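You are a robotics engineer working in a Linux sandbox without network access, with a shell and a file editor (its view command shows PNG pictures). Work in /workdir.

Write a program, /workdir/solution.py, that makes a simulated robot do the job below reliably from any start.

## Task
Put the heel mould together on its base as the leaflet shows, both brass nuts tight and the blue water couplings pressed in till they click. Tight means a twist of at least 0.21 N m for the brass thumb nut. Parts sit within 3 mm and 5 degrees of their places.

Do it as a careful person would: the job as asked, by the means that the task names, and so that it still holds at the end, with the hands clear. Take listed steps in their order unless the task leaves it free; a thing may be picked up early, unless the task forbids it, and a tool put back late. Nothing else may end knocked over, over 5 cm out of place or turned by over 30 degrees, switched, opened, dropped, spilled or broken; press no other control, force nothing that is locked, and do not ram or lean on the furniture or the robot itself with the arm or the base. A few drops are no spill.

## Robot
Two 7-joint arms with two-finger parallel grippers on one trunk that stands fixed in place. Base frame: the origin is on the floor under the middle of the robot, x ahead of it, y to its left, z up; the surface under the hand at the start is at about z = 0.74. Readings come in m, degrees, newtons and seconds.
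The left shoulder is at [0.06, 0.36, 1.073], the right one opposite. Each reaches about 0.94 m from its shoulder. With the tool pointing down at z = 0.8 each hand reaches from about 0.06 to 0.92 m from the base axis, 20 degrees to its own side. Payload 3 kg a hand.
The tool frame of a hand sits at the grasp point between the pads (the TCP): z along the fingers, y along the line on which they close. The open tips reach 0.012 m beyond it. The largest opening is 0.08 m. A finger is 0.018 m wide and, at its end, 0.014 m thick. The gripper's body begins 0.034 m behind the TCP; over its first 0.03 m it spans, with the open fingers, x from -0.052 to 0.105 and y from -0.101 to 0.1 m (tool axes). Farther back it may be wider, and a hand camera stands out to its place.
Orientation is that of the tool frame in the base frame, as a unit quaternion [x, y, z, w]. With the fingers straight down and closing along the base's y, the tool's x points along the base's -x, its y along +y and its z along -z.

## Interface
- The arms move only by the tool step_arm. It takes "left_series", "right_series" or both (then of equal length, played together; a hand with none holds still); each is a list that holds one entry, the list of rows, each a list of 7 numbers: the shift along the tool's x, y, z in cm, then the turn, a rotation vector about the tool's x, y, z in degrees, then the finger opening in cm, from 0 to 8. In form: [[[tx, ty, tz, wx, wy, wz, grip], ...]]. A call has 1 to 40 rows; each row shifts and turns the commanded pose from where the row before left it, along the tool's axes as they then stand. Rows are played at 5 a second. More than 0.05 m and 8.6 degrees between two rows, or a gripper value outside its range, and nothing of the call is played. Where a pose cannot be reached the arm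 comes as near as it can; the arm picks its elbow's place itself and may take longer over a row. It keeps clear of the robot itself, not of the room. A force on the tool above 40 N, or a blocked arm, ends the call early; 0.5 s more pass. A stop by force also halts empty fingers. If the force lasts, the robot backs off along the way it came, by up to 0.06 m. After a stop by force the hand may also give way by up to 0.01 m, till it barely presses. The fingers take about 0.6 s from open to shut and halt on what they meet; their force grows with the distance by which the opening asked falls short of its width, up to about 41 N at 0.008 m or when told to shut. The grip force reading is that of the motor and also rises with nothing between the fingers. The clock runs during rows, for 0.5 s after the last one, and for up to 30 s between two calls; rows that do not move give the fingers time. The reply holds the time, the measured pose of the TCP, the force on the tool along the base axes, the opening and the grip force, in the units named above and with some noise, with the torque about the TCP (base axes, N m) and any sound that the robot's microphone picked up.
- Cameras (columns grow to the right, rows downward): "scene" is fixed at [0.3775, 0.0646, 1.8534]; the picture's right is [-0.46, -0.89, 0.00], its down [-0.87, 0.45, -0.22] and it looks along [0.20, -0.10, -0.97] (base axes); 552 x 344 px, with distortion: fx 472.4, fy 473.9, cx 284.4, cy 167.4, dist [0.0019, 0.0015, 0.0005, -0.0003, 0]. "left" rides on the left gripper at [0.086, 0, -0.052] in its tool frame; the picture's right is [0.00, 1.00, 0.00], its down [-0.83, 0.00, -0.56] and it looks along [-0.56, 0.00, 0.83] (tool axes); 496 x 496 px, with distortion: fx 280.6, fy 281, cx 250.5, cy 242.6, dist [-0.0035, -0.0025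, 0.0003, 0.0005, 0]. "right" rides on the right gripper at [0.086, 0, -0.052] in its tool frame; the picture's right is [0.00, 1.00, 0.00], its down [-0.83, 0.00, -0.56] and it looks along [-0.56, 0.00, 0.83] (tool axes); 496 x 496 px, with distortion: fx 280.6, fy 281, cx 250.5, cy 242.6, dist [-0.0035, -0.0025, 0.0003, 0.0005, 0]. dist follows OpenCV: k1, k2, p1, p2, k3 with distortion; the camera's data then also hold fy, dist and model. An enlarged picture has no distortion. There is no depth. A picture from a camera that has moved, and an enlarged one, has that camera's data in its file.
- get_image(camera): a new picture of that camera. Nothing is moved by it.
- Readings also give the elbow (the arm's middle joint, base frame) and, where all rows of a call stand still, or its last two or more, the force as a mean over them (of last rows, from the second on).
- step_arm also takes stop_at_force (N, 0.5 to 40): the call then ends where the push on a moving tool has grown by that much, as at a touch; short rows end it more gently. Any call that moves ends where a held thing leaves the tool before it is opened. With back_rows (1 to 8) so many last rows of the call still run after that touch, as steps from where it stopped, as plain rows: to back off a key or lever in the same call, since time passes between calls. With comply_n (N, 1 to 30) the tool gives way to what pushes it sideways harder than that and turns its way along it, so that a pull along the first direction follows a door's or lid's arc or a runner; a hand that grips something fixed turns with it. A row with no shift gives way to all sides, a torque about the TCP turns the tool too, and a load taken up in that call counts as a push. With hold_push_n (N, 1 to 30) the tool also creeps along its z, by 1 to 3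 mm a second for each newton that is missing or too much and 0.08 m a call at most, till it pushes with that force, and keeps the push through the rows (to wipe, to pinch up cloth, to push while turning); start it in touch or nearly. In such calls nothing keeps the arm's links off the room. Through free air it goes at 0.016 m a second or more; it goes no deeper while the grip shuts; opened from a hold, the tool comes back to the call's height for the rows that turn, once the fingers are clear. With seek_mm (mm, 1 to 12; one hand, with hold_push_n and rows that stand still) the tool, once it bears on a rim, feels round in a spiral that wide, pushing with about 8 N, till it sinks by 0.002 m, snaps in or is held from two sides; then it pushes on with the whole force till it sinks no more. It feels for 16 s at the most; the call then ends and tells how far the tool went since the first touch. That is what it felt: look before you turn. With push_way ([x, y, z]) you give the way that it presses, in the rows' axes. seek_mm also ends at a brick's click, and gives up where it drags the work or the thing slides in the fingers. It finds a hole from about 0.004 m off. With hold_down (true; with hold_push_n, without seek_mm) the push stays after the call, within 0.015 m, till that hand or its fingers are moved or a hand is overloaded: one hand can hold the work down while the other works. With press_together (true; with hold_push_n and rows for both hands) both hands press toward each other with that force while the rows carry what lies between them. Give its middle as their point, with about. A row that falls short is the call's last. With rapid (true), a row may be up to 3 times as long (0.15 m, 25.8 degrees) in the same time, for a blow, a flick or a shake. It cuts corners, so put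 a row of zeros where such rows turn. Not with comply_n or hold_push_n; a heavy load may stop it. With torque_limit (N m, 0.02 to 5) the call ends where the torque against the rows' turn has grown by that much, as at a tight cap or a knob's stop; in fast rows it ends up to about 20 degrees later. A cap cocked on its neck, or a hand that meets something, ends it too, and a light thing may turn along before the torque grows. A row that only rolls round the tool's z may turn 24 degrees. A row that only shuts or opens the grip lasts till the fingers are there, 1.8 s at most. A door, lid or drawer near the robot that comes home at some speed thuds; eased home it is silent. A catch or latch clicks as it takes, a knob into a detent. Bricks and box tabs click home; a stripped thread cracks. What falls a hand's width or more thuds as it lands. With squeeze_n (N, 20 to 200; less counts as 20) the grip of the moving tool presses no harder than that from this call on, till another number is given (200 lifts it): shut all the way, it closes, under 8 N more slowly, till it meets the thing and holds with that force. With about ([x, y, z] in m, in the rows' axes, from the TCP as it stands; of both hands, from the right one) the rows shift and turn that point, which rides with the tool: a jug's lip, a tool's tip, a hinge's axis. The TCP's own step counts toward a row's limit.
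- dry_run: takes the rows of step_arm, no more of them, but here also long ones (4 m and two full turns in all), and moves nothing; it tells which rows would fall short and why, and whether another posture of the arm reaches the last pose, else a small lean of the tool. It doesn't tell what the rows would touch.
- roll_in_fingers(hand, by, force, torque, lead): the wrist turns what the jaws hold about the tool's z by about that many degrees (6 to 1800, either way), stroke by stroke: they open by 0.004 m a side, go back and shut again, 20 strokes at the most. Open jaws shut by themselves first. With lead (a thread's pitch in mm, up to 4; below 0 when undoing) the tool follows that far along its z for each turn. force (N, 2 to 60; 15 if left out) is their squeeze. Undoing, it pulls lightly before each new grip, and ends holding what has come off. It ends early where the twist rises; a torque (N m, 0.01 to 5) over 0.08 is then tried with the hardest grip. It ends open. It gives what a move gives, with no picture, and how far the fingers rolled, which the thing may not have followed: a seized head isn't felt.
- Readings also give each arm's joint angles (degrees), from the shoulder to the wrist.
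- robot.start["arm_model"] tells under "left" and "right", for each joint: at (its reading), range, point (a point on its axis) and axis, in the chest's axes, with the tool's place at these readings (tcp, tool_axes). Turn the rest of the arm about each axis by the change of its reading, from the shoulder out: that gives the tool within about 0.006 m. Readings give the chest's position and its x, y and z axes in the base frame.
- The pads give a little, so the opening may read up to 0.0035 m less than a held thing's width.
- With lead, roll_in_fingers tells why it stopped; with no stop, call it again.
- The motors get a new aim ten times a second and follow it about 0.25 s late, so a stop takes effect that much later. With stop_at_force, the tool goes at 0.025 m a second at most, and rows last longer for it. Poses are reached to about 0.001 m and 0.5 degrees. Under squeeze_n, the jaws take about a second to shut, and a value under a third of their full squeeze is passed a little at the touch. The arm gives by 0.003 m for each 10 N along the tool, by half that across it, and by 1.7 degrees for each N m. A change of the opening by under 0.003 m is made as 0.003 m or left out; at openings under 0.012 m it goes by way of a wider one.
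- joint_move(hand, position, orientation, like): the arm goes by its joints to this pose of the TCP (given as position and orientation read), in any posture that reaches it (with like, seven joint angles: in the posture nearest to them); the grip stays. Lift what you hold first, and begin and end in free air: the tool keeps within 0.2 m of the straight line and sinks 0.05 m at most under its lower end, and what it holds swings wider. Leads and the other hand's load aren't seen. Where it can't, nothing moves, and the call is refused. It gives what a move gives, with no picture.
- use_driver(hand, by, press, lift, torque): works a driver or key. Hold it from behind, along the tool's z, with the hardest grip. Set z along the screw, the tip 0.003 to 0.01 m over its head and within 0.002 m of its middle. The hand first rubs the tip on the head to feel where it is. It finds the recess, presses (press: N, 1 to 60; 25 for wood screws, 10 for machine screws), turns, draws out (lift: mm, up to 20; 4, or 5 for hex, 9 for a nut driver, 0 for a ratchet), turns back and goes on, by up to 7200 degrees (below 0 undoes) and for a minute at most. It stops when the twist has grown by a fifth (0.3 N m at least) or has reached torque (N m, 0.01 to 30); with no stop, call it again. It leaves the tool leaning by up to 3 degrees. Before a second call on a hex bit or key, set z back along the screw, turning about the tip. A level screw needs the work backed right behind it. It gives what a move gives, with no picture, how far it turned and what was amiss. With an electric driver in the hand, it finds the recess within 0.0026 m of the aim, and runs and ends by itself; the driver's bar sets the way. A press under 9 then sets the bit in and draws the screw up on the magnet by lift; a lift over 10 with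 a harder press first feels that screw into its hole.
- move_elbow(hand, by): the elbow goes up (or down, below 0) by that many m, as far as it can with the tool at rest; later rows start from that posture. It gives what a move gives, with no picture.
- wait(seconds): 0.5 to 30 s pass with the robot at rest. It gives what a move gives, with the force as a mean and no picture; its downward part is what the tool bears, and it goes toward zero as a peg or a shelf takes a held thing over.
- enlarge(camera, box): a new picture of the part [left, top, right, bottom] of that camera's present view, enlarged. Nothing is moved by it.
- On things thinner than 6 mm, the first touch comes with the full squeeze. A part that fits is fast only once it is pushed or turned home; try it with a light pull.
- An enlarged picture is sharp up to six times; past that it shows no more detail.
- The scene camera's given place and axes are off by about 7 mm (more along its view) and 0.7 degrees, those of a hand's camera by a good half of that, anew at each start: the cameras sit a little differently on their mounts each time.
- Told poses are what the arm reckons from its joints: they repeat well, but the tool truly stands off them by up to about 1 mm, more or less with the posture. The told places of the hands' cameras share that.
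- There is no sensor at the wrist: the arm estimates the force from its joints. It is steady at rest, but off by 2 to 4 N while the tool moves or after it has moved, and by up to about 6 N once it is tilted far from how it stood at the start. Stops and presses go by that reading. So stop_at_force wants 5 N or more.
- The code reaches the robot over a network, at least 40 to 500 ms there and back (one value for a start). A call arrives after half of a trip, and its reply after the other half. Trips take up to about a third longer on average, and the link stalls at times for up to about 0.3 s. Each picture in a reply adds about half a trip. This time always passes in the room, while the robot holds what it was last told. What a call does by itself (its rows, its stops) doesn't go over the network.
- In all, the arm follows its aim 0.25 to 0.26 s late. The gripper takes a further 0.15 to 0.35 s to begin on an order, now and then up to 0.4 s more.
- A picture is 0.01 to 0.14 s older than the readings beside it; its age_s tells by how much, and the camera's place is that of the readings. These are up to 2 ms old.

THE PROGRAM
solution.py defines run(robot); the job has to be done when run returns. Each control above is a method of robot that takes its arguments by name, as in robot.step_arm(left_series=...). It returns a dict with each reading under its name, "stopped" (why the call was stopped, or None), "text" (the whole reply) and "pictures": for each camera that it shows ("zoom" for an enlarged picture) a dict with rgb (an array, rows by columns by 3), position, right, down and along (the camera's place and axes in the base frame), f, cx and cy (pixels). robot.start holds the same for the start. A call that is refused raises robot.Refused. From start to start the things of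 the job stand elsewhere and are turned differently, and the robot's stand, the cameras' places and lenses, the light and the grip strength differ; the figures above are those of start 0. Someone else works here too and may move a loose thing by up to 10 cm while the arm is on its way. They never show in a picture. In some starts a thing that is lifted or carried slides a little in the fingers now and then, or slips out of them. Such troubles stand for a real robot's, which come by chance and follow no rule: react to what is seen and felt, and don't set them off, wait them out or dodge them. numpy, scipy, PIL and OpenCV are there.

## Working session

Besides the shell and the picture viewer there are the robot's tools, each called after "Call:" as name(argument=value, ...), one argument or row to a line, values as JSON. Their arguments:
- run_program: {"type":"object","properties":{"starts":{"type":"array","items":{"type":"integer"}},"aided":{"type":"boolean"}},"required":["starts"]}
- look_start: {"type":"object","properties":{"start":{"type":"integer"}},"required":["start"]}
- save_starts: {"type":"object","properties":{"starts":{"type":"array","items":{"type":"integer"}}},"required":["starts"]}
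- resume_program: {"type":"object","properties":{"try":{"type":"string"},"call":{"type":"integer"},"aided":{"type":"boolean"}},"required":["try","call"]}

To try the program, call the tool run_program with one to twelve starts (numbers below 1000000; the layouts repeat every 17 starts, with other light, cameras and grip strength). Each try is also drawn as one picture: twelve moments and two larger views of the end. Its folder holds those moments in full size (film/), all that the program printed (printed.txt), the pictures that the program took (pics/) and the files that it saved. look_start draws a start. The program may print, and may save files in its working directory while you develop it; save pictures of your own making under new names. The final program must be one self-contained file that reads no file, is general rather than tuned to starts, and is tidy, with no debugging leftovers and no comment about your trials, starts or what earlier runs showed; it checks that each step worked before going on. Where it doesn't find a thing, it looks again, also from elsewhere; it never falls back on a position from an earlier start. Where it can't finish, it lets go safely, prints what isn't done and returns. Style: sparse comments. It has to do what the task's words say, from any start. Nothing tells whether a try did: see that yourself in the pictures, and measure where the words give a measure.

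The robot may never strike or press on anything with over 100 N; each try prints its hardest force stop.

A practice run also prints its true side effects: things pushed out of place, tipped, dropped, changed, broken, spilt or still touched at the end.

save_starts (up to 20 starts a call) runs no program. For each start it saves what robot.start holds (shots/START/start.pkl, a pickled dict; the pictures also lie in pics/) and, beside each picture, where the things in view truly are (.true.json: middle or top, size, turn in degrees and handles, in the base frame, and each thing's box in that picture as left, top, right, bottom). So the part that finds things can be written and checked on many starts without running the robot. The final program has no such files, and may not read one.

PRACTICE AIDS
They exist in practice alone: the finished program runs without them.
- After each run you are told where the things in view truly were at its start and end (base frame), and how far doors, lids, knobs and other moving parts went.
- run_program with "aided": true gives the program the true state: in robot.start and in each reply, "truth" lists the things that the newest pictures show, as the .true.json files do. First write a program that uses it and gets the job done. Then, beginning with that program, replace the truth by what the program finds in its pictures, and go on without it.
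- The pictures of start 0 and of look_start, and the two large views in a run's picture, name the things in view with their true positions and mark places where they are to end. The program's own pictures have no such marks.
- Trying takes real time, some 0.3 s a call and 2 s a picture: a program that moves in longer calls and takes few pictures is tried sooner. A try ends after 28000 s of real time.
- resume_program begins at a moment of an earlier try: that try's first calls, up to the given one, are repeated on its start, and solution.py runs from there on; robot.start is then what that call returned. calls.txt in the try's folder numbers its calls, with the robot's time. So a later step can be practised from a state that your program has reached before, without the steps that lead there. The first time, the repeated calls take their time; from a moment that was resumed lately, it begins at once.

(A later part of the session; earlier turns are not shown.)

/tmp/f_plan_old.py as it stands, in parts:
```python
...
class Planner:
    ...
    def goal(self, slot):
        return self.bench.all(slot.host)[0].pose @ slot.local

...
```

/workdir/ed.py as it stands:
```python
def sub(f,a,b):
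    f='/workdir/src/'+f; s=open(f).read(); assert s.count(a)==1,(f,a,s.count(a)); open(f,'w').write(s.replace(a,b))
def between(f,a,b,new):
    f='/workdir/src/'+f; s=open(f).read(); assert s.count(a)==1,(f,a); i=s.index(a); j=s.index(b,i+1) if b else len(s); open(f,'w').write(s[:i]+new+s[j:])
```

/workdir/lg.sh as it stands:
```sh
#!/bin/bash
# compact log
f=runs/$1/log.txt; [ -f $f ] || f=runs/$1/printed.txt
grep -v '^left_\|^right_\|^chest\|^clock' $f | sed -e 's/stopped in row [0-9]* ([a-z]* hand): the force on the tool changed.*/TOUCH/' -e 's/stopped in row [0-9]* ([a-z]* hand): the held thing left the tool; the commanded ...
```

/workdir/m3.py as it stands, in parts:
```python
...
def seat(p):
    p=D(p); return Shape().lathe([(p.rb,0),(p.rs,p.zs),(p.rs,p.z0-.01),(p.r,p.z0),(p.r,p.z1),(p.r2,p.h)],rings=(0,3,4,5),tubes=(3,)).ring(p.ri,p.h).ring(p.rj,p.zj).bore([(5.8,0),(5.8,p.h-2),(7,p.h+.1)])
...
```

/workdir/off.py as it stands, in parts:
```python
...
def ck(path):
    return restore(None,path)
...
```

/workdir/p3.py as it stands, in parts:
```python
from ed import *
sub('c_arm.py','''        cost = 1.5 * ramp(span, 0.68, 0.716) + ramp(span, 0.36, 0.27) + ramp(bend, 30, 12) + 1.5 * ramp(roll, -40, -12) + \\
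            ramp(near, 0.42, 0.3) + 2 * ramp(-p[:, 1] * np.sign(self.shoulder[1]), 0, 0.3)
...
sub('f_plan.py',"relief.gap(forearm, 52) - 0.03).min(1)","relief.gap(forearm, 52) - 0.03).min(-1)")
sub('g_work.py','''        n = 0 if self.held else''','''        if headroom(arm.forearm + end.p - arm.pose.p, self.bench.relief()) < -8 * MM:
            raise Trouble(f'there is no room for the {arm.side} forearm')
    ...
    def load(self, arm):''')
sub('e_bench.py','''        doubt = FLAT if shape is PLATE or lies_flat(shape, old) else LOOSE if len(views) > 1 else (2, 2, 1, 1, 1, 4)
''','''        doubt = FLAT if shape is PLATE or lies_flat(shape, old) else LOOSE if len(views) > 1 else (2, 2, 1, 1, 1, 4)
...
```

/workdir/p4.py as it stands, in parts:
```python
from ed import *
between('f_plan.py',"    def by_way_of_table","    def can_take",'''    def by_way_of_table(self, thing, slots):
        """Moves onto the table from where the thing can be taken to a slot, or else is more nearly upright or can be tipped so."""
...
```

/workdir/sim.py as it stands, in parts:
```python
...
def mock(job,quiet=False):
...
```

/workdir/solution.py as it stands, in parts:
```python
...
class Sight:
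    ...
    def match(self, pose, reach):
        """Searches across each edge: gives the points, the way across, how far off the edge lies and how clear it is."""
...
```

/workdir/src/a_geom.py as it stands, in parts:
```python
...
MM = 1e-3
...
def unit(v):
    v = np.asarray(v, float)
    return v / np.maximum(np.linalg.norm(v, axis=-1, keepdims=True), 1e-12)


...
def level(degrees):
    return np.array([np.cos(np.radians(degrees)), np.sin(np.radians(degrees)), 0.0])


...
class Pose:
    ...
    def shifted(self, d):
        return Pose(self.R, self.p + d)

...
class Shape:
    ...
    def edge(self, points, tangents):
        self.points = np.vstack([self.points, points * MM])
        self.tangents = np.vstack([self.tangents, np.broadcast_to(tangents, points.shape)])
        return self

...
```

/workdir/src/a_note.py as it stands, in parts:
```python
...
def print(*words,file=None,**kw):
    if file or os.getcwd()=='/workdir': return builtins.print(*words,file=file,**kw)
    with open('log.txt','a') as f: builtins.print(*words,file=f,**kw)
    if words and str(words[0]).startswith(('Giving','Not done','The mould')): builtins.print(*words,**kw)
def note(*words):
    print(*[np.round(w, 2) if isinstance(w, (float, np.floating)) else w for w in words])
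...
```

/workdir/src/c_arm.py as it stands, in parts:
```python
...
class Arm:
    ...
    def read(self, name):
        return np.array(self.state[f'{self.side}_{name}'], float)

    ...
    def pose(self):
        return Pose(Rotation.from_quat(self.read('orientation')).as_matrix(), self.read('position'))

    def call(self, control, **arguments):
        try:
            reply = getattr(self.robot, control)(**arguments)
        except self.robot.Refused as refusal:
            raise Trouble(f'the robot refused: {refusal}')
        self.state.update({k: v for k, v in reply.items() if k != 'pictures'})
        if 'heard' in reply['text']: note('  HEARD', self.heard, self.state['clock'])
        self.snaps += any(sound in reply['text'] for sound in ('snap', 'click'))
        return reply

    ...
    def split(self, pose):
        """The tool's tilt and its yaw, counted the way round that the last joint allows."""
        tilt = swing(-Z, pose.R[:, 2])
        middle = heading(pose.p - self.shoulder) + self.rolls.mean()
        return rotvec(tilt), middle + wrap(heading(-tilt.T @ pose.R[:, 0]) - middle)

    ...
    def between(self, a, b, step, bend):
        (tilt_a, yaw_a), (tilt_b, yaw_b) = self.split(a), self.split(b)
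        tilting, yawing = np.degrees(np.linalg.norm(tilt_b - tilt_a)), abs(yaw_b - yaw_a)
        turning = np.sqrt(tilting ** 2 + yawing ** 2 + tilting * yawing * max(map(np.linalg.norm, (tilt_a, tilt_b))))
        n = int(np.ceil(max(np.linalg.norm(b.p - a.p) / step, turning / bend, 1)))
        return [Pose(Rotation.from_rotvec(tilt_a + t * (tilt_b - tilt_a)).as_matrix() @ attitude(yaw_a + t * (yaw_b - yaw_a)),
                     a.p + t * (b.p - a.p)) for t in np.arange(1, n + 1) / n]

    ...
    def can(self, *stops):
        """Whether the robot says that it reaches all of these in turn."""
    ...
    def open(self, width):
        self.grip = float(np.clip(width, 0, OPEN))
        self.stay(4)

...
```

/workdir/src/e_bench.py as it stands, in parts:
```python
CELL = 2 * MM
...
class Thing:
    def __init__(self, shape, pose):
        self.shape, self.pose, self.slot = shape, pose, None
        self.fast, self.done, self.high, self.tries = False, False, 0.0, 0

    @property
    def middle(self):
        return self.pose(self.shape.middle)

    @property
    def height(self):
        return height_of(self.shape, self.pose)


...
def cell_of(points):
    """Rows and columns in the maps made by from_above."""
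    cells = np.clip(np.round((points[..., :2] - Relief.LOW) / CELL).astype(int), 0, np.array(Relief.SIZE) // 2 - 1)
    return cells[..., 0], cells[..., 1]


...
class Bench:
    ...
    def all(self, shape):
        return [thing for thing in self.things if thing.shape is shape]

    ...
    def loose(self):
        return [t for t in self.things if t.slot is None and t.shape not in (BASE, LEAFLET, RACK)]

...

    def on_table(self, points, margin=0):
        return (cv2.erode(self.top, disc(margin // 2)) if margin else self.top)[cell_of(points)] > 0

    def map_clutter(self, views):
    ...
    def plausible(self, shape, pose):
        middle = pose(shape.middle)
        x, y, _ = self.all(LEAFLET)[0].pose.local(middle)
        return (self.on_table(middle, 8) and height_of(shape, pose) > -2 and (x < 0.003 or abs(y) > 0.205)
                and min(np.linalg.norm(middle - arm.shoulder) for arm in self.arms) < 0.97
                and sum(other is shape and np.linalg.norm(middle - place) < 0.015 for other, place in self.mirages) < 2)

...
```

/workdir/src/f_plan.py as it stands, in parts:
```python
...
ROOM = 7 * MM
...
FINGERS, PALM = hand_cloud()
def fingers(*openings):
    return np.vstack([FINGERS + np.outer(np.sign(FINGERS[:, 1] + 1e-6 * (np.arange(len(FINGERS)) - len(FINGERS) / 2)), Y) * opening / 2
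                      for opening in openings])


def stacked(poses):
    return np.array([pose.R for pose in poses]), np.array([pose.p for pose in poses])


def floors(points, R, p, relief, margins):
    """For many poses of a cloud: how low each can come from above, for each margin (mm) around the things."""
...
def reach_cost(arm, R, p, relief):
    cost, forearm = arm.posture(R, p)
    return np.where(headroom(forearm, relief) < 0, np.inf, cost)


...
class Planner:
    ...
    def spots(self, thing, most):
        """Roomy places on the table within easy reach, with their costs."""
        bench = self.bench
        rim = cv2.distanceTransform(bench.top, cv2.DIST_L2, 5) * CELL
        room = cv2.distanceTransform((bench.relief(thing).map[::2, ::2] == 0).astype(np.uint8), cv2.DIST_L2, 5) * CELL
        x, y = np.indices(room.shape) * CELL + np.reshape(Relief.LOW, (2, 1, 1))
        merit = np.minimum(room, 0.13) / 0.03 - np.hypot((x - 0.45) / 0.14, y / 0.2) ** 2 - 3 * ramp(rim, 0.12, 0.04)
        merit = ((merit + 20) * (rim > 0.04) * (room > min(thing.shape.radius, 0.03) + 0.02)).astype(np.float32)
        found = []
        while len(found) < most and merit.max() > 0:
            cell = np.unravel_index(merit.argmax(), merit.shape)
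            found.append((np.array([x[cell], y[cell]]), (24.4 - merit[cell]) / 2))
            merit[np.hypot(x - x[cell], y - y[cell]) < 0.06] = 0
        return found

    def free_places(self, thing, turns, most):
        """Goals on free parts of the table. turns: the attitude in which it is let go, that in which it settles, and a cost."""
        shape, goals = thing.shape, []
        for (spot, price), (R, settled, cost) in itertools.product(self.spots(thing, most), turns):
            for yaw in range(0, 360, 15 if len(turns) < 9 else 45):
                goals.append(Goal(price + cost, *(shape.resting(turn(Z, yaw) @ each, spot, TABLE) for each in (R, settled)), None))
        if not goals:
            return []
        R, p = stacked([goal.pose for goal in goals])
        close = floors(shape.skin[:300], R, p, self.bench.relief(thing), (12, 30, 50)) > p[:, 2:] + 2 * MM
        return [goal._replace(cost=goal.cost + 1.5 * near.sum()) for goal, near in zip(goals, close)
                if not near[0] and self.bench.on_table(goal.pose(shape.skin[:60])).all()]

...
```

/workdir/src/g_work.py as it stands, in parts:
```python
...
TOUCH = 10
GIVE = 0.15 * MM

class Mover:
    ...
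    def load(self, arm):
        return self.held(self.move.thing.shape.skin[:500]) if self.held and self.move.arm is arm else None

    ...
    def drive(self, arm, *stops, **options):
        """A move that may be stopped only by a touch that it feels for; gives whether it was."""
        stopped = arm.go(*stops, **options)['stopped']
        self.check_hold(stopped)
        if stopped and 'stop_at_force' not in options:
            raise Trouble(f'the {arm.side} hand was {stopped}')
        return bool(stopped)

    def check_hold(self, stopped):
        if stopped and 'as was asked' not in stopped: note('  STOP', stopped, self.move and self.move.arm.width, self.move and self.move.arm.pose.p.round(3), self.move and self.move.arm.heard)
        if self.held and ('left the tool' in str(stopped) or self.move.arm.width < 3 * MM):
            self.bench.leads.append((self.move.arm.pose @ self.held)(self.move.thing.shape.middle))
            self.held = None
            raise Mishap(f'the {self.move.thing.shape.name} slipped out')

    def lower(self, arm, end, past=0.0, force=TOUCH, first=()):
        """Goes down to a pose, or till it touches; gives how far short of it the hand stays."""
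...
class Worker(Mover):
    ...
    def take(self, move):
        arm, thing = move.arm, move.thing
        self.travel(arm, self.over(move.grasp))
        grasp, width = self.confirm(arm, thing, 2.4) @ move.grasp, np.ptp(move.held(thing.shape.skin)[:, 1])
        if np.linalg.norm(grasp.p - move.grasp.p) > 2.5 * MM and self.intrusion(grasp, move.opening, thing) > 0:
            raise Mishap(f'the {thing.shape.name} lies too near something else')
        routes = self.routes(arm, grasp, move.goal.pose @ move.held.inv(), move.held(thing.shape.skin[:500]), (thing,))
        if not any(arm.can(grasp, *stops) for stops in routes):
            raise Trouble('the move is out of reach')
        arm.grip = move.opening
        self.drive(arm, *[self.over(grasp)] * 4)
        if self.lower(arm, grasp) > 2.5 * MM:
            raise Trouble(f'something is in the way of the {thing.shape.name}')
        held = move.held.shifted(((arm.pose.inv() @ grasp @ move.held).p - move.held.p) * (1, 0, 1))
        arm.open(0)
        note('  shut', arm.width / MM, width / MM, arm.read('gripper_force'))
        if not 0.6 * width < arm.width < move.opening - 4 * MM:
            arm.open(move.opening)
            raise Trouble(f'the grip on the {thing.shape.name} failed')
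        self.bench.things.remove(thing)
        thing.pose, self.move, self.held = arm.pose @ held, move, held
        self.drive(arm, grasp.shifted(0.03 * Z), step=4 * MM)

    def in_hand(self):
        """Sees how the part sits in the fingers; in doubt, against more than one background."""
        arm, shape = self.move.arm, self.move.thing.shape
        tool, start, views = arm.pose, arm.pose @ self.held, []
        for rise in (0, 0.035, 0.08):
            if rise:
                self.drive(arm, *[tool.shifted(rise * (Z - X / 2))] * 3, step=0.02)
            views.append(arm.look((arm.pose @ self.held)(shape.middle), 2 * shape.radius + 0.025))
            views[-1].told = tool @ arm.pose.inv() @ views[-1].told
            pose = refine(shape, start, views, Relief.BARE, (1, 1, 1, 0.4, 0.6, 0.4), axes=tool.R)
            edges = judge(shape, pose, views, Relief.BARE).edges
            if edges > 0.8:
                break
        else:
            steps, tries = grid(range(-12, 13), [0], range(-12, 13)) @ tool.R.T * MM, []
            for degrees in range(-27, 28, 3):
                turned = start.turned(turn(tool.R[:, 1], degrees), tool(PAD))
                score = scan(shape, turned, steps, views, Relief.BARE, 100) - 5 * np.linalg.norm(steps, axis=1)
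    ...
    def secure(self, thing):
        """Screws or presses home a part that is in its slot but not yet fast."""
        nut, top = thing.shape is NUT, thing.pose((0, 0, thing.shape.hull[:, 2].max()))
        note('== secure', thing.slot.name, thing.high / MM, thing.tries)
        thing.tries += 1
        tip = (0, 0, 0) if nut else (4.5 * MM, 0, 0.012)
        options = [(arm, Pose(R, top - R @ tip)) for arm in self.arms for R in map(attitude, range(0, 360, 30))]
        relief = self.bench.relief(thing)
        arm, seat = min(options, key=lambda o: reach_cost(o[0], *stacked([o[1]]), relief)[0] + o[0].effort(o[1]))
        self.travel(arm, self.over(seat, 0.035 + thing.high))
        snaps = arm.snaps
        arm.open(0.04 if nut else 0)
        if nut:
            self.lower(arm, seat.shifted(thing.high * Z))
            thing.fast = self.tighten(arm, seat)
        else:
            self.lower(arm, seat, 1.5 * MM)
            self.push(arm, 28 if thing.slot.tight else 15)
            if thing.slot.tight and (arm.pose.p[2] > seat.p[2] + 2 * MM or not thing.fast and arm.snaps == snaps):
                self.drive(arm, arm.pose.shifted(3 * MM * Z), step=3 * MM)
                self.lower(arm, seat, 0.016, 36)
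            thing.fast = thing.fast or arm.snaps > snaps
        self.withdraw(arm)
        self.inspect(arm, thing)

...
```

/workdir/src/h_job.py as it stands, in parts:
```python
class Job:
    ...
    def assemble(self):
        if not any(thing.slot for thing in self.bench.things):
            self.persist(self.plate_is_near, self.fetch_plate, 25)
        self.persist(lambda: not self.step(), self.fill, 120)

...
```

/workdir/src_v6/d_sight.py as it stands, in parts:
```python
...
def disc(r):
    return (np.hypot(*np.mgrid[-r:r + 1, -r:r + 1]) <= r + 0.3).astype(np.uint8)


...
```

```bash
cd /workdir && python3 - <<'E'
from ed import *
sub('g_work.py',"GIVE = 0.15 * MM","GIVE = 0.22 * MM")
sub('g_work.py',"""                self.drive(arm, arm.pose.shifted(3 * MM * Z), step=3 * MM)
                self.lower(arm, seat, 0.016, 36)
""","""                inward = unit((arm.shoulder - seat.p) * (1, 1, 0))
                self.drive(arm, arm.aim.shifted(7 * MM * (0.22 * inward - Z)), step=MM, stop_at_force=20)
                note('  hard', ((arm.pose.p - seat.p) / MM).round(1), arm.read('ft_force').round(1))
""")
E
cat > t5.py <<'E'
exec(open('off.py').read())
S=open('S17').read().split()
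for s in S:
    job=ck(s+'/ck_0.0.pkl'); B=job.bench
    rim=cv2.distanceTransform(B.top,cv2.DIST_L2,5)*CELL
    r,c=np.nonzero(B.top)
    print('L',int(s.split('start')[1])%17,'x',(r.min()*CELL+.1).round(2),(r.max()*CELL+.1).round(2),'y',(c.min()*CELL-.75).round(2),(c.max()*CELL-.75).round(2),[(t.shape.name[:5],int(rim[cell_of(t.middle)]*1000)) for t in B.loose() if rim[cell_of(t.middle)]<0.11])
E
python3 t5.py; W=120 ./lg.sh 029_start87 | grep -A8 'clock 1533.3'; sed -n '/ 153[3-9]\.\| 15[45][0-9]\./p' runs/029_start87/calls.txt | head -14
```

```text
L 0 x 0.23 1.02 y -0.61 0.37 [('guide', 66), ('core ', 74)]
L 1 x 0.28 1.06 y -0.52 0.47 [('guide', 50)]
L 2 x 0.32 1.12 y -0.52 0.47 [('guide', 88), ('seat ', 92), ('thumb', 26), ('sprue', 64)]
L 3 x 0.28 1.07 y -0.62 0.37 [('guide', 58), ('cavit', 76)]
L 4 x 0.28 1.07 y -0.58 0.41 [('guide', 82), ('sprue', 42)]
L 5 x 0.22 1.02 y -0.75 0.21 [('guide', 42), ('thumb', 102), ('sprue', 78), ('water', 14)]
L 6 x 0.28 1.08 y -0.62 0.36 [('guide', 98), ('seat ', 106)]
L 7 x 0.23 1.02 y -0.75 0.22 [('guide', 36), ('seat ', 94), ('locki', 74)]
L 8 x 0.23 1.03 y -0.67 0.32 [('guide', 86), ('seat ', 84), ('water', 70)]
L 9 x 0.23 1.02 y -0.67 0.32 [('guide', 86), ('cavit', 104), ('thumb', 66), ('water', 22)]
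L 10 x 0.23 1.02 y -0.67 0.32 [('thumb', 26), ('water', 102)]
L 11 x 0.23 1.03 y -0.67 0.32 [('guide', 48), ('seat ', 70)]
L 12 x 0.23 1.02 y -0.67 0.31 [('guide', 78), ('locki', 102)]
L 13 x 0.23 1.03 y -0.57 0.42 [('sprue', 90), ('core ', 40)]
L 14 x 0.23 1.03 y -0.57 0.42 [('guide', 50), ('cavit', 106), ('locki', 58), ('water', 88)]
L 15 x 0.23 1.02 y -0.66 0.32 [('guide', 58), ('locki', 48), ('water', 30)]
L 16 x 0.28 1.07 y -0.58 0.41 [('guide', 66), ('cavit', 58), ('sprue', 88)]
649 1533.3 s step_arm
650 1533.4 s enlarge
651 1533.9 s dry_run
652 1539.3 s step_arm
653 1539.4 s dry_run
654 1546.5 s step_arm
655 1547.4 s move_elbow
656 1547.5 s enlarge
657 1547.7 s dry_run
658 1549.1 s step_arm
659 1551.7 s step_arm
660 1553.3 s step_arm
661 1555.2 s step_arm
662 1557.4 s step_arm
```

View /workdir/runs/029_start87/film.png

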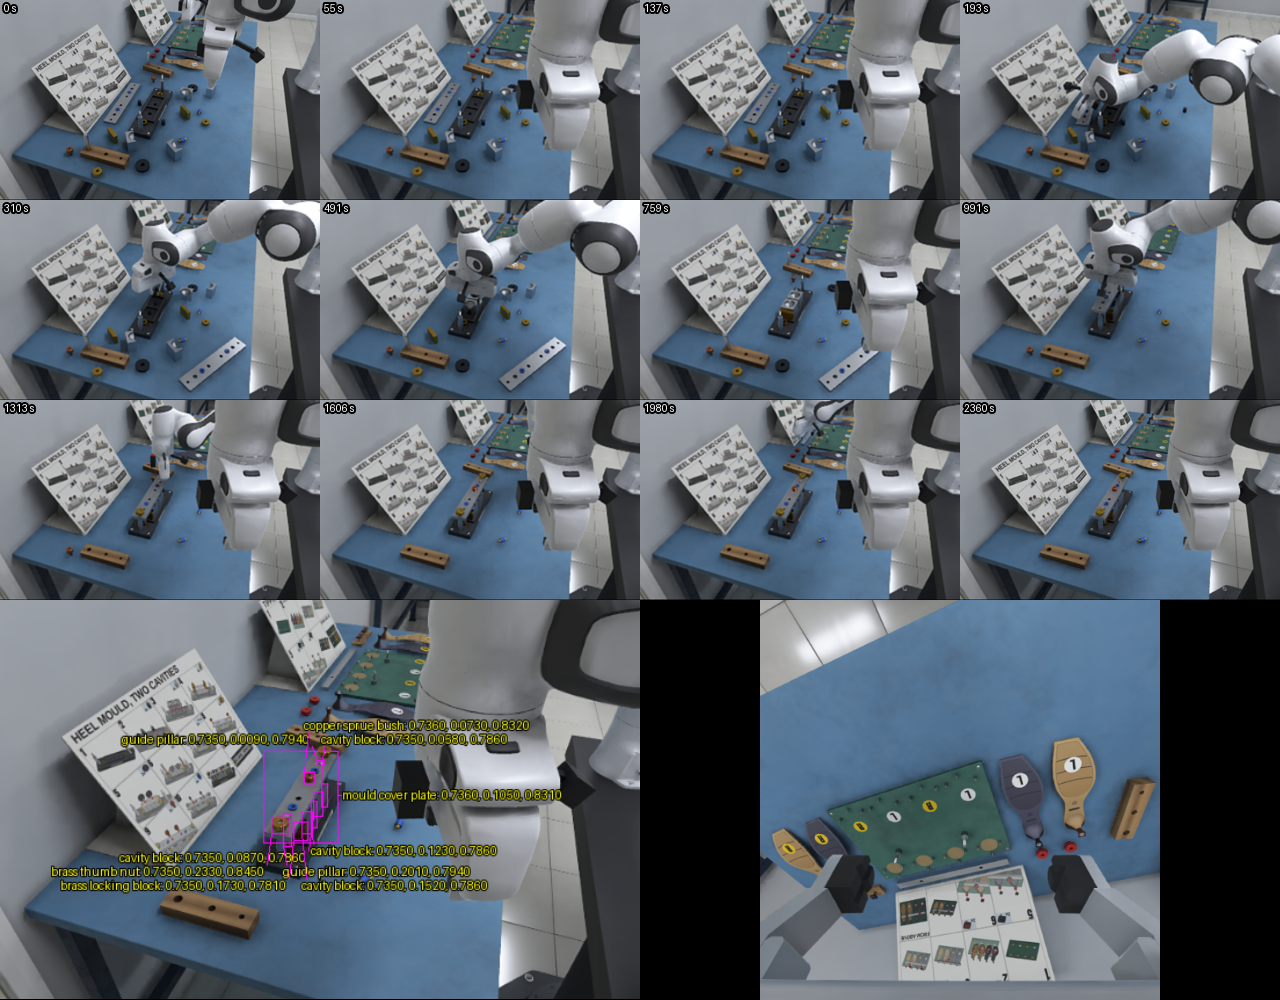

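```bash
cd /workdir && python3 - <<'E'
from ed import *
sub('e_bench.py',"""    def on_table(self, points, margin=0):
        return (cv2.erode(self.top, disc(margin // 2)) if margin else self.top)[cell_of(points)] > 0
""","""    @property
    def rim(self):
        \"\"\"A map of how far it is to the table's edge.\"\"\"
        return cv2.distanceTransform(self.top, cv2.DIST_L2, 5) * CELL
""")
sub('e_bench.py',"return (self.on_table(middle, 8) and","return (self.rim[cell_of(middle)] > 8 * MM and")
sub('f_plan.py',"""        bench = self.bench
        rim = cv2.distanceTransform(bench.top, cv2.DIST_L2, 5) * CELL
        room = cv2.distanceTransform((bench.relief(thing)""","""        rim = self.bench.rim
        room = cv2.distanceTransform((self.bench.relief(thing)""")
sub('f_plan.py',"self.bench.on_table(goal.pose(shape.skin[:60])).all()]","self.bench.top[cell_of(goal.pose(shape.skin[:60]))].all()]")
sub('g_work.py',"""        self.drive(arm, grasp.shifted(0.03 * Z), step=4 * MM)

""","""        self.drive(arm, grasp.shifted(0.03 * Z), step=4 * MM)
        if self.bench.rim[cell_of(thing.middle)] < 0.13:
            self.leave_rim(arm)

    def leave_rim(self, arm):
        \"\"\"Draws the held part inward low over the table, since near the edge a fall would end on the floor.\"\"\"
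        relief, rim, ways = self.bench.relief(), self.bench.rim, []
        cloud = np.vstack([PALM, fingers(arm.width), self.load(arm)])
        for degrees in range(0, 360, 20):
            R, p = stacked([arm.aim.shifted(far * level(degrees)) for far in np.linspace(0, 0.15, 16)])
            p[:, 2] = max(floors(cloud, R, p, relief, (10,)).max() + 0.01, p[0, 2])
            cost = 1.5 * (p[0, 2] - arm.aim.p[2]) + rim[cell_of(p[0])] - rim[cell_of(p[-1])] + reach_cost(arm, R, p, relief).max() / 200
            ways.append((cost, [Pose(R[0], p[i]) for i in (0, 0, -1)]))
        cost, stops = min(ways, key=lambda way: way[0])
        note('  rim', cost, rim[cell_of(stops[0].p)], rim[cell_of(stops[-1].p)], (stops[0].p[2] - arm.aim.p[2]) / MM)
        if cost < 0 and arm.can(*stops):
            self.drive(arm, *stops, step=0.02)

""")
E
grep -n on_table src/*.py *.py | grep -v '^solution'; cat > t6.py <<'E'
exec(open('sim.py').read().split("if __name__")[0])
job=mock(ck(sys.argv[1]+'/ck_0.0.pkl'),True); K=job.worker; B=job.bench; tr=K.transfer; out=[]
def note(*w):
    if w[0]=='  rim': out[-1]+=f' {w[1]:.2f} {w[2]*1e3:.0f}>{w[3]*1e3:.0f} up{w[4]:.0f}'
def transfer(m):
    if B.rim[cell_of(m.thing.middle)]<0.13:
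        a=m.arm; B.things.remove(m.thing); K.move,K.held=m,m.held; a.aim=m.grasp.shifted(.03*Z); a.can=lambda *s:False; a.state[a.side+'_gripper_width']=m.opening-ROOM
        out.append(m.thing.shape.name[:5]); K.leave_rim(a); K.held=None; B.things.append(m.thing)
    tr(m)
K.transfer=transfer; job.assemble(); print('L',int(sys.argv[1].split('start')[1])%17,' | '.join(out))
E
./all.sh t6.py | cut -c1-220
```

```text
p1.py:106:        return (self.on_table(middle, 8) and height_of(shape, pose) > -2 and (x < 0.003 or abs(y) > 0.205)
p1.py:294:                if not near[0] and self.bench.on_table(goal.pose(shape.skin[:60])).all()]
L 0 core  -0.14 74>220 up0 | cavit -0.11 116>238 up0 | locki -0.15 126>276 up0 | guide -0.15 66>214 up2 | cover -0.13 86>228 up0
L 1 guide -0.15 50>198 up2 | cover -0.03 120>260 up65 | sprue -0.15 120>270 up0 | water -0.15 132>282 up0
L 2 core  -0.13 120>262 up4 | seat  -0.15 92>240 up0 | guide -0.15 88>236 up2 | cover -0.11 120>236 up0 | thumb -0.14 26>172 up7 | sprue -0.14 64>212 up0
L 3 cavit -0.09 78>208 up22 | locki -0.15 116>266 up0 | guide -0.15 58>206 up2 | water -0.11 122>236 up0
L 4 guide -0.15 82>230 up2 | cover inf 120>158 up0 | thumb -0.15 120>270 up0 | sprue -0.12 42>172 up6 | sprue -0.14 120>260 up0 | water -0.13 114>255 up0
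L 5 core  -0.13 114>262 up11 | locki -0.14 126>266 up0 | guide -0.14 42>190 up2 | cover -0.12 60>190 up0 | thumb -0.08 102>232 up30 | sprue -0.13 78>208 up0 | water -0.14 8>156 up0
L 6 seat  -0.13 108>240 up0 | guide -0.13 98>230 up1 | cover -0.15 120>270 up0 | sprue -0.14 126>274 up7
L 7 cavit -0.04 140>254 up46 | locki 0.01 72>168 up67 | seat  -0.14 94>242 up6 | guide -0.15 36>184 up2 | cover -0.14 60>210 up0 | sprue -0.10 120>222 up0 | water -0.09 122>270 up31
L 8 locki -0.15 112>260 up0 | seat  -0.13 84>234 up13 | seat  -0.14 126>276 up0 | guide -0.13 86>226 up2 | water -0.13 70>200 up0
L 9 cavit -0.11 104>246 up12 | locki -0.15 126>276 up0 | guide -0.14 86>230 up2 | cover -0.09 114>210 up0 | thumb -0.09 66>196 up24 | water -0.13 22>170 up14
L 10 cavit -0.10 120>230 up0 | guide -0.15 126>274 up2 | thumb -0.14 26>174 up7 | water -0.03 100>150 up7
L 11 cavit -0.11 124>270 up22 | seat  -0.13 70>200 up0 | guide -0.15 48>196 up2 | cover -0.09 120>216 up0
L 12 locki -0.12 102>232 up8 | guide -0.13 78>208 up2 | cover -0.09 120>216 up0
L 13 core  -0.12 40>170 up7 | cavit -0.11 122>240 up0 | guide -0.14 114>262 up2 | cover -0.15 74>224 up0 | sprue -0.15 90>238 up0
L 14 cavit -0.15 118>268 up0 | cavit -0.10 108>222 up0 | locki -0.05 58>186 up41 | guide -0.15 50>198 up2 | cover -0.07 120>196 up0 | water -0.04 94>240 up70
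L 15 locki -0.14 44>192 up3 | locki -0.14 128>270 up0 | guide -0.14 58>206 up2 | cover -0.11 120>238 up0 | thumb -0.13 120>258 up0 | water -0.15 28>176 up0
L 16 cavit -0.11 62>210 up22 | guide -0.15 66>214 up2 | cover -0.14 68>218 up0 | sprue -0.11 88>218 up10 | water -0.15 118>268 up0
```

```bash
cd /workdir && python3 - <<'E'
from ed import *
sub('g_work.py',"cell_of(thing.middle)] < 0.13:","cell_of(thing.middle)] < 0.11:")
sub('c_arm.py',"""        except self.robot.Refused as refusal:
            note('  dry refused', refusal)
            return False
        if 'fall short' in reply['text']:
            note('  dry', reply['text'][:200])
""","""        except self.robot.Refused:
            note('  dry refused')
            return False
        if 'fall short' in reply['text']: note('  short', reply['text'][:200])
""")
between('c_arm.py',"    @property\n    def heard","    @property\n    def width","")
E
cat >> src/a_note.py <<'E'
def heard(arm): return ' | '.join(l for l in arm.state['text'].split('\n') if not l.startswith(('left_', 'right_', 'chest', 'clock', 'stopped', 'left ', 'right ', 'stops so')))
E
sed -i 's/self\.move\.arm\.heard/heard(self.move.arm)/g; s/\barm\.heard/heard(arm)/g; s/self\.heard/heard(self)/g' src/[b-y]_*.py
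cat > final.py <<'E'
"builds the tidy solution.py"
import glob,re,sys
text=''.join(open(f).read() for f in sorted(glob.glob('/workdir/src/[a-y]_*.py')) if 'a_note' not in f)
dbg=re.compile(r'^\s*(if [^#]*: )?(note|note_view|note_arm|shot|checkpoint)\(|^\s*self\.dbg')
text=''.join(l for l in text.splitlines(True) if not dbg.match(l))
open(sys.argv[1] if sys.argv[1:] else '/workdir/solution.py','w').write(text)
E
python3 final.py v/final.py && grep -n 'note\|shot(\|dbg\|heard\|checkpoint\|desc(' v/final.py; wc v/final.py; python3 -m pyflakes v/final.py 2>&1 | head; awk 'length>140' v/final.py | wc -l; ./build.sh && python3 -c "import solution"
```

```text
1823:        """Sees whether a part sits in its slot, and how high; if not, it is noted where it is, or lost."""
  2116  13857 112348 v/final.py
python3.13: No module named pyflakes
0
```

Call:
run_program(
  starts=[95,96,97,98,99,100,101,102],
)

```text
start 95: the program ran to its end; ended at 1676 s after 762 calls; force stops 0; side effects: none; picture: runs/032_start95/film.png
truly, at the start (base frame, m): mould cover plate middle [0.759, -0.021, 0.748], turned -91.0 degrees; core pin middle [0.608, -0.301, 0.758], turned 5.0 degrees; cavity block middle [0.532, -0.04, 0.766], turned -66.0 degrees; cavity block middle [0.379, 0.2, 0.766], turned 43.0 degrees; brass locking block middle [0.504, -0.146, 0.761], turned -166.0 degrees; seat core middle [0.463, 0.143, 0.748], turned 64.0 degrees; guide pillar middle [0.772, 0.196, 0.792], turned -107.0 degrees; copper sprue bush middle [0.54, 0.069, 0.756], turned -90.0 degrees; core pin middle [0.698, 0.035, 0.758], turned 3.0 degrees; cavity block middle [0.446, -0.197, 0.766], turned -177.0 degrees; cavity block middle [0.756, -0.215, 0.766], turned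 -84.0 degrees; brass locking block middle [0.381, -0.17, 0.761], turned 166.0 degrees; seat core middle [0.58, -0.373, 0.748], turned -97.0 degrees; guide pillar middle [0.777, -0.317, 0.792], turned -104.0 degrees; copper sprue bush middle [0.766, -0.38, 0.756], turned -12.0 degrees; brass thumb nut middle [0.793, 0.296, 0.749], turned 50.0 degrees
truly, at the end (base frame, m): mould cover plate middle [0.635, -0.046, 0.831], turned -90.0 degrees; cavity block middle [0.635, -0.027, 0.786], turned -90.0 degrees; cavity block middle [0.635, -0.092, 0.786], turned -90.0 degrees; brass locking block middle [0.635, -0.113, 0.781], turned 90.0 degrees; seat core middle [0.635, -0.013, 0.815], turned 63.0 degrees; guide pillar middle [0.635, 0.051, 0.794], turned -163.0 degrees; copper sprue bush middle [0.635, -0.078, 0.832], turned -26.0 degrees; core pin middle [0.635, -0.077, 0.764], turned 11.0 degrees; cavity block middle [0.635, -0.063, 0.786], turned 90.0 degrees; cavity block middle [0.635, 0.002, 0.786], turned 90.0 degrees; brass locking block middle [0.635, 0.024, 0.781], turned 91.0 degrees; seat core middle [0.635, -0.078, 0.815], turned -113.0 degrees; guide pillar middle [0.635, -0.141, 0.794], turned -119.0 degrees; copper sprue bush middle [0.636, -0.013, 0.832], turned -40.0 degrees; brass thumb nut middle [0.635, 0.083, 0.845], turned 15.0 degrees; water coupling middle [0.635, -0.109, 0.846], turned -70.0 degrees
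The mould is assembled.

start 96: the program ran to its end; ended at 1615 s after 687 calls; force stops 0; side effects: none; picture: runs/032_start96/film.png
truly, at the start (base frame, m): mould cover plate middle [0.769, -0.049, 0.748], turned -87.0 degrees; core pin middle [0.703, -0.078, 0.758], turned 112.0 degrees; cavity block middle [0.741, 0.165, 0.766], turned 141.0 degrees; cavity block middle [0.553, 0.2, 0.766], turned -90.0 degrees; brass locking block middle [0.518, 0.102, 0.761], turned 80.0 degrees; seat core middle [0.832, 0.251, 0.748], turned 94.0 degrees; guide pillar middle [0.698, 0.274, 0.792], turned -82.0 degrees; copper sprue bush middle [0.495, 0.012, 0.756], turned -158.0 degrees; core pin middle [0.516, -0.374, 0.758], turned -63.0 degrees; cavity block middle [0.386, -0.144, 0.766], turned 2.0 degrees; cavity block middle [0.715, -0.244, 0.766], turned -9.0 degrees; brass locking block middle [0.52, -0.058, 0.761], turned -11.0 degrees; seat core middle [0.602, -0.249, 0.748], turned -160.0 degrees; guide pillar middle [0.724, -0.322, 0.792], turned -86.0 degrees; copper sprue bush middle [0.522, -0.274, 0.756], turned 65.0 degrees; brass thumb nut middle [0.411, 0.138, 0.749], turned 79.0 degrees
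truly, at the end (base frame, m): mould cover plate middle [0.634, -0.044, 0.831], turned -90.0 degrees; core pin middle [0.635, -0.012, 0.764], turned 114.0 degrees; cavity block middle [0.635, -0.062, 0.786], turned 90.0 degrees; cavity block middle [0.635, -0.027, 0.786], turned -90.0 degrees; brass locking block middle [0.635, 0.023, 0.781], turned 90.0 degrees; seat core middle [0.635, -0.076, 0.815], turned 154.0 degrees; guide pillar middle [0.635, 0.051, 0.794], turned -30.0 degrees; copper sprue bush middle [0.635, -0.012, 0.832], turned 128.0 degrees; cavity block middle [0.635, 0.002, 0.786], turned 90.0 degrees; cavity block middle [0.635, -0.091, 0.786], turned -90.0 degrees; brass locking block middle [0.635, -0.113, 0.781], turned -90.0 degrees; seat core middle [0.635, -0.012, 0.815], turned -101.0 degrees; copper sprue bush middle [0.635, -0.076, 0.832], turned 101.0 degrees; water coupling middle [0.634, -0.108, 0.847], turned -117.0 degrees; brass thumb nut middle [0.635, 0.083, 0.845], turned -112.0 degrees; water coupling middle [0.634, 0.02, 0.846], turned 56.0 degrees
The mould is assembled.

start 97: the program ran to its end; ended at 1799 s after 738 calls; force stops 0; side effects: none; picture: runs/032_start97/film.png
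truly, at the start (base frame, m): mould cover plate middle [0.76, -0.045, 0.748], turned -90.0 degrees; core pin middle [0.766, 0.145, 0.758], turned -90.0 degrees; cavity block middle [0.541, 0.143, 0.766], turned 99.0 degrees; cavity block middle [0.658, 0.148, 0.766], turned -110.0 degrees; brass locking block middle [0.596, 0.214, 0.761], turned -179.0 degrees; seat core middle [0.411, -0.081, 0.748], turned 58.0 degrees; guide pillar middle [0.843, 0.237, 0.792], turned -81.0 degrees; copper sprue bush middle [0.583, 0.032, 0.756], turned 123.0 degrees; core pin middle [0.442, 0.084, 0.758], turned 16.0 degrees; cavity block middle [0.452, -0.336, 0.766], turned 136.0 degrees; cavity block middle [0.555, -0.244, 0.766], turned 85.0 degrees; brass locking block middle [0.884, -0.341, 0.761], turned -108.0 degrees; seat core middle [0.422, -0.226, 0.748], turned -24.0 degrees; guide pillar middle [0.716, -0.317, 0.792], turned -61.0 degrees; copper sprue bush middle [0.813, -0.435, 0.756], turned 163.0 degrees; brass thumb nut middle [0.698, -0.133, 0.749], turned 100.0 degrees
truly, at the end (base frame, m): mould cover plate middle [0.635, -0.045, 0.831], turned -90.0 degrees; core pin middle [0.635, -0.013, 0.764], turned -105.0 degrees; cavity block middle [0.635, 0.002, 0.786], turned 90.0 degrees; cavity block middle [0.635, -0.027, 0.786], turned -90.0 degrees; brass locking block middle [0.635, 0.023, 0.781], turned -90.0 degrees; seat core middle [0.635, -0.013, 0.815], turned 60.0 degrees; guide pillar middle [0.635, 0.051, 0.794], turned 134.0 degrees; copper sprue bush middle [0.635, -0.077, 0.832], turned -11.0 degrees; core pin middle [0.635, -0.077, 0.764], turned 137.0 degrees; cavity block middle [0.635, -0.092, 0.786], turned -90.0 degrees; cavity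 block middle [0.635, -0.063, 0.786], turned 90.0 degrees; brass locking block middle [0.635, -0.113, 0.781], turned -90.0 degrees; seat core middle [0.635, -0.077, 0.815], turned -84.0 degrees; guide pillar middle [0.635, -0.141, 0.794], turned -45.0 degrees; copper sprue bush middle [0.635, -0.012, 0.832], turned -169.0 degrees; brass thumb nut middle [0.635, -0.173, 0.845], turned -68.0 degrees
The mould is assembled.

start 98: the program ran to its end; ended at 1918 s after 952 calls; force stops 1, the hardest at 40 N; side effects: none; picture: runs/032_start98/film.png
truly, at the start (base frame, m): mould cover plate middle [0.739, 0.106, 0.748], turned -84.0 degrees; core pin middle [0.623, 0.38, 0.758], turned 86.0 degrees; cavity block middle [0.655, 0.246, 0.766], turned -92.0 degrees; cavity block middle [0.354, 0.262, 0.766], turned 74.0 degrees; brass locking block middle [0.752, 0.286, 0.761], turned -102.0 degrees; seat core middle [0.513, 0.228, 0.748], turned 28.0 degrees; guide pillar middle [0.675, 0.306, 0.792], turned -87.0 degrees; copper sprue bush middle [0.458, 0.331, 0.756], turned 45.0 degrees; core pin middle [0.424, 0.001, 0.758], turned 162.0 degrees; cavity block middle [0.481, -0.13, 0.766], turned -124.0 degrees; cavity block middle [0.742, -0.159, 0.766], turned -162.0 degrees; brass locking block middle [0.44, -0.196, 0.761], turned 72.0 degrees; seat core middle [0.427, -0.28, 0.748], turned -73.0 degrees; guide pillar middle [0.668, -0.228, 0.792], turned -64.0 degrees; copper sprue bush middle [0.522, -0.065, 0.756], turned 122.0 degrees; brass thumb nut middle [0.542, 0.027, 0.749], turned -116.0 degrees
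truly, at the end (base frame, m): mould cover plate middle [0.635, 0.055, 0.831], turned -90.0 degrees; core pin middle [0.635, 0.087, 0.764], turned 135.0 degrees; cavity block middle [0.635, 0.073, 0.786], turned -90.0 degrees; cavity block middle [0.635, 0.102, 0.786], turned 90.0 degrees; brass locking block middle [0.635, -0.013, 0.781], turned -90.0 degrees; seat core middle [0.636, 0.088, 0.815], turned 27.0 degrees; guide pillar middle [0.635, 0.151, 0.794], turned 46.0 degrees; copper sprue bush middle [0.635, 0.087, 0.832], turned 0.0 degrees; core pin middle [0.635, 0.023, 0.764], turned -107.0 degrees; cavity block middle [0.635, 0.008, 0.786], turned -90.0 degrees; cavity block middle [0.635, 0.037, 0.786], turned 90.0 degrees; brass locking block middle [0.635, 0.124, 0.781], turned 90.0 degrees; guide pillar middle [0.635, -0.041, 0.794], turned -150.0 degrees; copper sprue bush middle [0.635, 0.022, 0.832], turned 161.0 degrees; brass thumb nut middle [0.635, -0.073, 0.845], turned -121.0 degrees; water coupling middle [0.635, 0.119, 0.846], turned 112.0 degrees
The mould is assembled.

start 99: the program ran to its end; ended at 1823 s after 798 calls; force stops 0; side effects: none; picture: runs/032_start99/film.png
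truly, at the start (base frame, m): mould cover plate middle [0.768, 0.106, 0.748], turned -92.0 degrees; core pin middle [0.55, 0.186, 0.758], turned 61.0 degrees; cavity block middle [0.338, 0.277, 0.766], turned -14.0 degrees; cavity block middle [0.676, 0.238, 0.766], turned 92.0 degrees; brass locking block middle [0.837, 0.359, 0.761], turned -12.0 degrees; seat core middle [0.591, 0.282, 0.748], turned -110.0 degrees; guide pillar middle [0.768, 0.367, 0.792], turned -90.0 degrees; copper sprue bush middle [0.539, 0.144, 0.756], turned -86.0 degrees; core pin middle [0.478, 0.001, 0.758], turned -161.0 degrees; cavity block middle [0.523, -0.104, 0.766], turned 83.0 degrees; cavity block middle [0.829, -0.28, 0.766], turned 119.0 degrees; brass locking block middle [0.554, 0.002, 0.761], turned -40.0 degrees; seat core middle [0.607, -0.153, 0.748], turned 81.0 degrees; guide pillar middle [0.732, -0.255, 0.792], turned -99.0 degrees; copper sprue bush middle [0.797, -0.148, 0.756], turned -163.0 degrees; brass thumb nut middle [0.527, 0.264, 0.749], turned -15.0 degrees
truly, at the end (base frame, m): mould cover plate middle [0.636, 0.055, 0.831], turned -90.0 degrees; core pin middle [0.635, 0.022, 0.764], turned 11.0 degrees; cavity block middle [0.635, 0.008, 0.786], turned -90.0 degrees; cavity block middle [0.635, 0.072, 0.786], turned -90.0 degrees; brass locking block middle [0.635, -0.013, 0.781], turned 90.0 degrees; seat core middle [0.636, 0.087, 0.815], turned -35.0 degrees; guide pillar middle [0.635, 0.151, 0.794], turned -121.0 degrees; copper sprue bush middle [0.636, 0.087, 0.832], turned -148.0 degrees; core pin middle [0.635, 0.087, 0.764], turned -160.0 degrees; cavity block middle [0.635, 0.102, 0.786], turned 90.0 degrees; cavity block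 middle [0.635, 0.037, 0.786], turned 90.0 degrees; brass locking block middle [0.635, 0.123, 0.781], turned -90.0 degrees; guide pillar middle [0.635, -0.041, 0.794], turned -117.0 degrees; copper sprue bush middle [0.636, 0.022, 0.832], turned 165.0 degrees; brass thumb nut middle [0.635, -0.073, 0.845], turned 41.0 degrees; water coupling middle [0.636, -0.009, 0.846], turned 111.0 degrees
The mould is assembled.

start 100: the program ran to its end; ended at 1617 s after 701 calls; force stops 1, the hardest at 40 N; side effects: none; picture: runs/032_start100/film.png
truly, at the start (base frame, m): mould cover plate middle [0.773, -0.045, 0.748], turned -93.0 degrees; core pin middle [0.709, -0.065, 0.758], turned 108.0 degrees; cavity block middle [0.484, 0.018, 0.766], turned 24.0 degrees; cavity block middle [0.683, 0.152, 0.766], turned 137.0 degrees; brass locking block middle [0.836, 0.272, 0.761], turned -37.0 degrees; seat core middle [0.487, 0.139, 0.748], turned -76.0 degrees; guide pillar middle [0.743, 0.262, 0.792], turned -80.0 degrees; copper sprue bush middle [0.576, 0.035, 0.756], turned -70.0 degrees; core pin middle [0.531, -0.22, 0.758], turned -43.0 degrees; cavity block middle [0.44, -0.348, 0.766], turned 141.0 degrees; cavity block middle [0.8, -0.375, 0.766], turned -133.0 degrees; brass locking block middle [0.896, -0.328, 0.761], turned 55.0 degrees; seat core middle [0.417, -0.218, 0.748], turned 140.0 degrees; guide pillar middle [0.687, -0.331, 0.792], turned -85.0 degrees; copper sprue bush middle [0.509, -0.292, 0.756], turned 105.0 degrees; brass thumb nut middle [0.697, 0.077, 0.749], turned 90.0 degrees
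truly, at the end (base frame, m): mould cover plate middle [0.636, -0.044, 0.831], turned 90.0 degrees; core pin middle [0.635, -0.077, 0.764], turned 108.0 degrees; cavity block middle [0.635, -0.063, 0.786], turned 90.0 degrees; cavity block middle [0.635, 0.002, 0.786], turned 90.0 degrees; brass locking block middle [0.635, 0.023, 0.781], turned -90.0 degrees; seat core middle [0.635, -0.012, 0.815], turned -75.0 degrees; guide pillar middle [0.635, 0.051, 0.794], turned 139.0 degrees; copper sprue bush middle [0.636, -0.011, 0.832], turned 169.0 degrees; cavity block middle [0.635, -0.092, 0.786], turned -90.0 degrees; cavity block middle [0.635, -0.027, 0.786], turned -90.0 degrees; brass locking block middle [0.635, -0.113, 0.781], turned 90.0 degrees; seat core middle [0.635, -0.077, 0.815], turned 170.0 degrees; guide pillar middle [0.635, -0.141, 0.794], turned 124.0 degrees; copper sprue bush middle [0.636, -0.076, 0.832], turned -1.0 degrees; brass thumb nut middle [0.635, 0.083, 0.845], turned 1.0 degrees; water coupling middle [0.636, -0.108, 0.847], turned -131.0 degrees
The mould is assembled.

start 101: the program ran to its end; ended at 1516 s after 699 calls; force stops 0; side effects: none; picture: runs/032_start101/film.png
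truly, at the start (base frame, m): mould cover plate middle [0.819, 0.064, 0.748], turned -89.0 degrees; core pin middle [0.578, -0.009, 0.758], turned -102.0 degrees; cavity block middle [0.464, 0.355, 0.766], turned -110.0 degrees; cavity block middle [0.498, 0.197, 0.766], turned 75.0 degrees; brass locking block middle [0.525, 0.274, 0.761], turned 72.0 degrees; seat core middle [0.478, 0.033, 0.748], turned -170.0 degrees; guide pillar middle [0.863, 0.346, 0.792], turned -82.0 degrees; copper sprue bush middle [0.603, 0.326, 0.756], turned 154.0 degrees; core pin middle [0.536, -0.089, 0.758], turned 119.0 degrees; cavity block middle [0.559, -0.148, 0.766], turned 88.0 degrees; cavity block middle [0.843, -0.306, 0.766], turned -102.0 degrees; brass locking block middle [0.651, -0.289, 0.761], turned -118.0 degrees; seat core middle [0.431, -0.054, 0.748], turned -2.0 degrees; guide pillar middle [0.841, -0.215, 0.792], turned -85.0 degrees; copper sprue bush middle [0.505, -0.236, 0.756], turned 38.0 degrees; brass thumb nut middle [0.581, 0.158, 0.749], turned -114.0 degrees
truly, at the end (base frame, m): mould cover plate middle [0.684, 0.054, 0.831], turned 90.0 degrees; cavity block middle [0.685, 0.008, 0.786], turned -90.0 degrees; cavity block middle [0.685, 0.102, 0.786], turned 90.0 degrees; brass locking block middle [0.685, 0.123, 0.781], turned 90.0 degrees; guide pillar middle [0.685, 0.151, 0.794], turned 15.0 degrees; copper sprue bush middle [0.685, 0.021, 0.832], turned 35.0 degrees; cavity block middle [0.685, 0.037, 0.786], turned 90.0 degrees; cavity block middle [0.685, 0.073, 0.786], turned -90.0 degrees; brass locking block middle [0.685, -0.014, 0.781], turned -90.0 degrees; guide pillar middle [0.685, -0.041, 0.794], turned 45.0 degrees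; copper sprue bush middle [0.685, 0.087, 0.832], turned -52.0 degrees; brass thumb nut middle [0.685, 0.183, 0.845], turned -70.0 degrees; water coupling middle [0.684, -0.01, 0.846], turned -54.0 degrees; brass thumb nut middle [0.685, -0.073, 0.845], turned 38.0 degrees; water coupling middle [0.684, 0.118, 0.846], turned 67.0 degrees; left grey sandal sole middle [0.668, -0.487, 0.763], turned -178.0 degrees
The mould is assembled.

start 102: the program ran to its end; ended at 930 s after 446 calls; force stops 0; side effects: none; picture: runs/032_start102/film.png
truly, at the start (base frame, m): mould cover plate middle [0.778, 0.012, 0.748], turned -87.0 degrees; core pin middle [0.53, 0.297, 0.758], turned -72.0 degrees; cavity block middle [0.441, 0.255, 0.766], turned -45.0 degrees; cavity block middle [0.607, 0.206, 0.766], turned 114.0 degrees; brass locking block middle [0.701, 0.085, 0.761], turned 149.0 degrees; seat core middle [0.526, -0.12, 0.748], turned -84.0 degrees; guide pillar middle [0.762, 0.305, 0.792], turned -80.0 degrees; copper sprue bush middle [0.545, 0.106, 0.756], turned 67.0 degrees; core pin middle [0.717, -0.061, 0.758], turned -55.0 degrees; cavity block middle [0.55, -0.224, 0.766], turned -36.0 degrees; cavity block middle [0.499, -0.319, 0.766], turned -139.0 degrees; brass locking block middle [0.701, -0.193, 0.761], turned 58.0 degrees; seat core middle [0.465, -0.203, 0.748], turned 34.0 degrees; guide pillar middle [0.765, -0.275, 0.792], turned -90.0 degrees; copper sprue bush middle [0.803, -0.337, 0.756], turned 126.0 degrees; brass thumb nut middle [0.418, 0.126, 0.749], turned -39.0 degrees
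truly, at the end (base frame, m): mould cover plate middle [0.518, -0.076, 0.762], turned -69.0 degrees; core pin middle [0.53, 0.297, 0.758], turned -72.0 degrees; cavity block middle [0.441, 0.255, 0.766], turned -45.0 degrees; cavity block middle [0.607, 0.206, 0.766], turned 114.0 degrees; brass locking block middle [0.356, 0.04, 0.761], turned 119.0 degrees; seat core middle [0.526, -0.12, 0.748], turned -84.0 degrees; guide pillar middle [0.762, 0.305, 0.792], turned -80.0 degrees; copper sprue bush middle [0.545, 0.106, 0.756], turned 67.0 degrees; core pin middle [0.375, 0.025, 0.748], turned -29.0 degrees; cavity block middle [0.518, -0.239, 0.766], turned -33.0 degrees; cavity block middle [0.499, -0.319, 0.766], turned -139.0 degrees; brass locking block middle [0.466, 0.032, 0.761], turned 111.0 degrees; seat core middle [0.465, -0.203, 0.748], turned 34.0 degrees; guide pillar middle [0.765, -0.275, 0.792], turned -90.0 degrees; copper sprue bush middle [0.803, -0.337, 0.756], turned 126.0 degrees; brass thumb nut middle [0.418, 0.126, 0.749], turned -39.0 degrees
Giving up: too many tries
Not done: core pin at +32 mm, core pin at -32 mm, cavity block at +18 mm, cavity block at -18 mm, cavity block at +47 mm, cavity block at -47 mm, locking block at +69 mm, locking block at -69 mm, seat core at +32 mm, seat core at -32 mm, guide pillar at +96 mm, guide pillar at -96 mm, cover plate, thumb nut at +128 mm, thumb nut at -128 mm, sprue bush at +32 mm, sprue bush at -32 mm, water coupling at +64 mm, water coupling at -64 mm
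```

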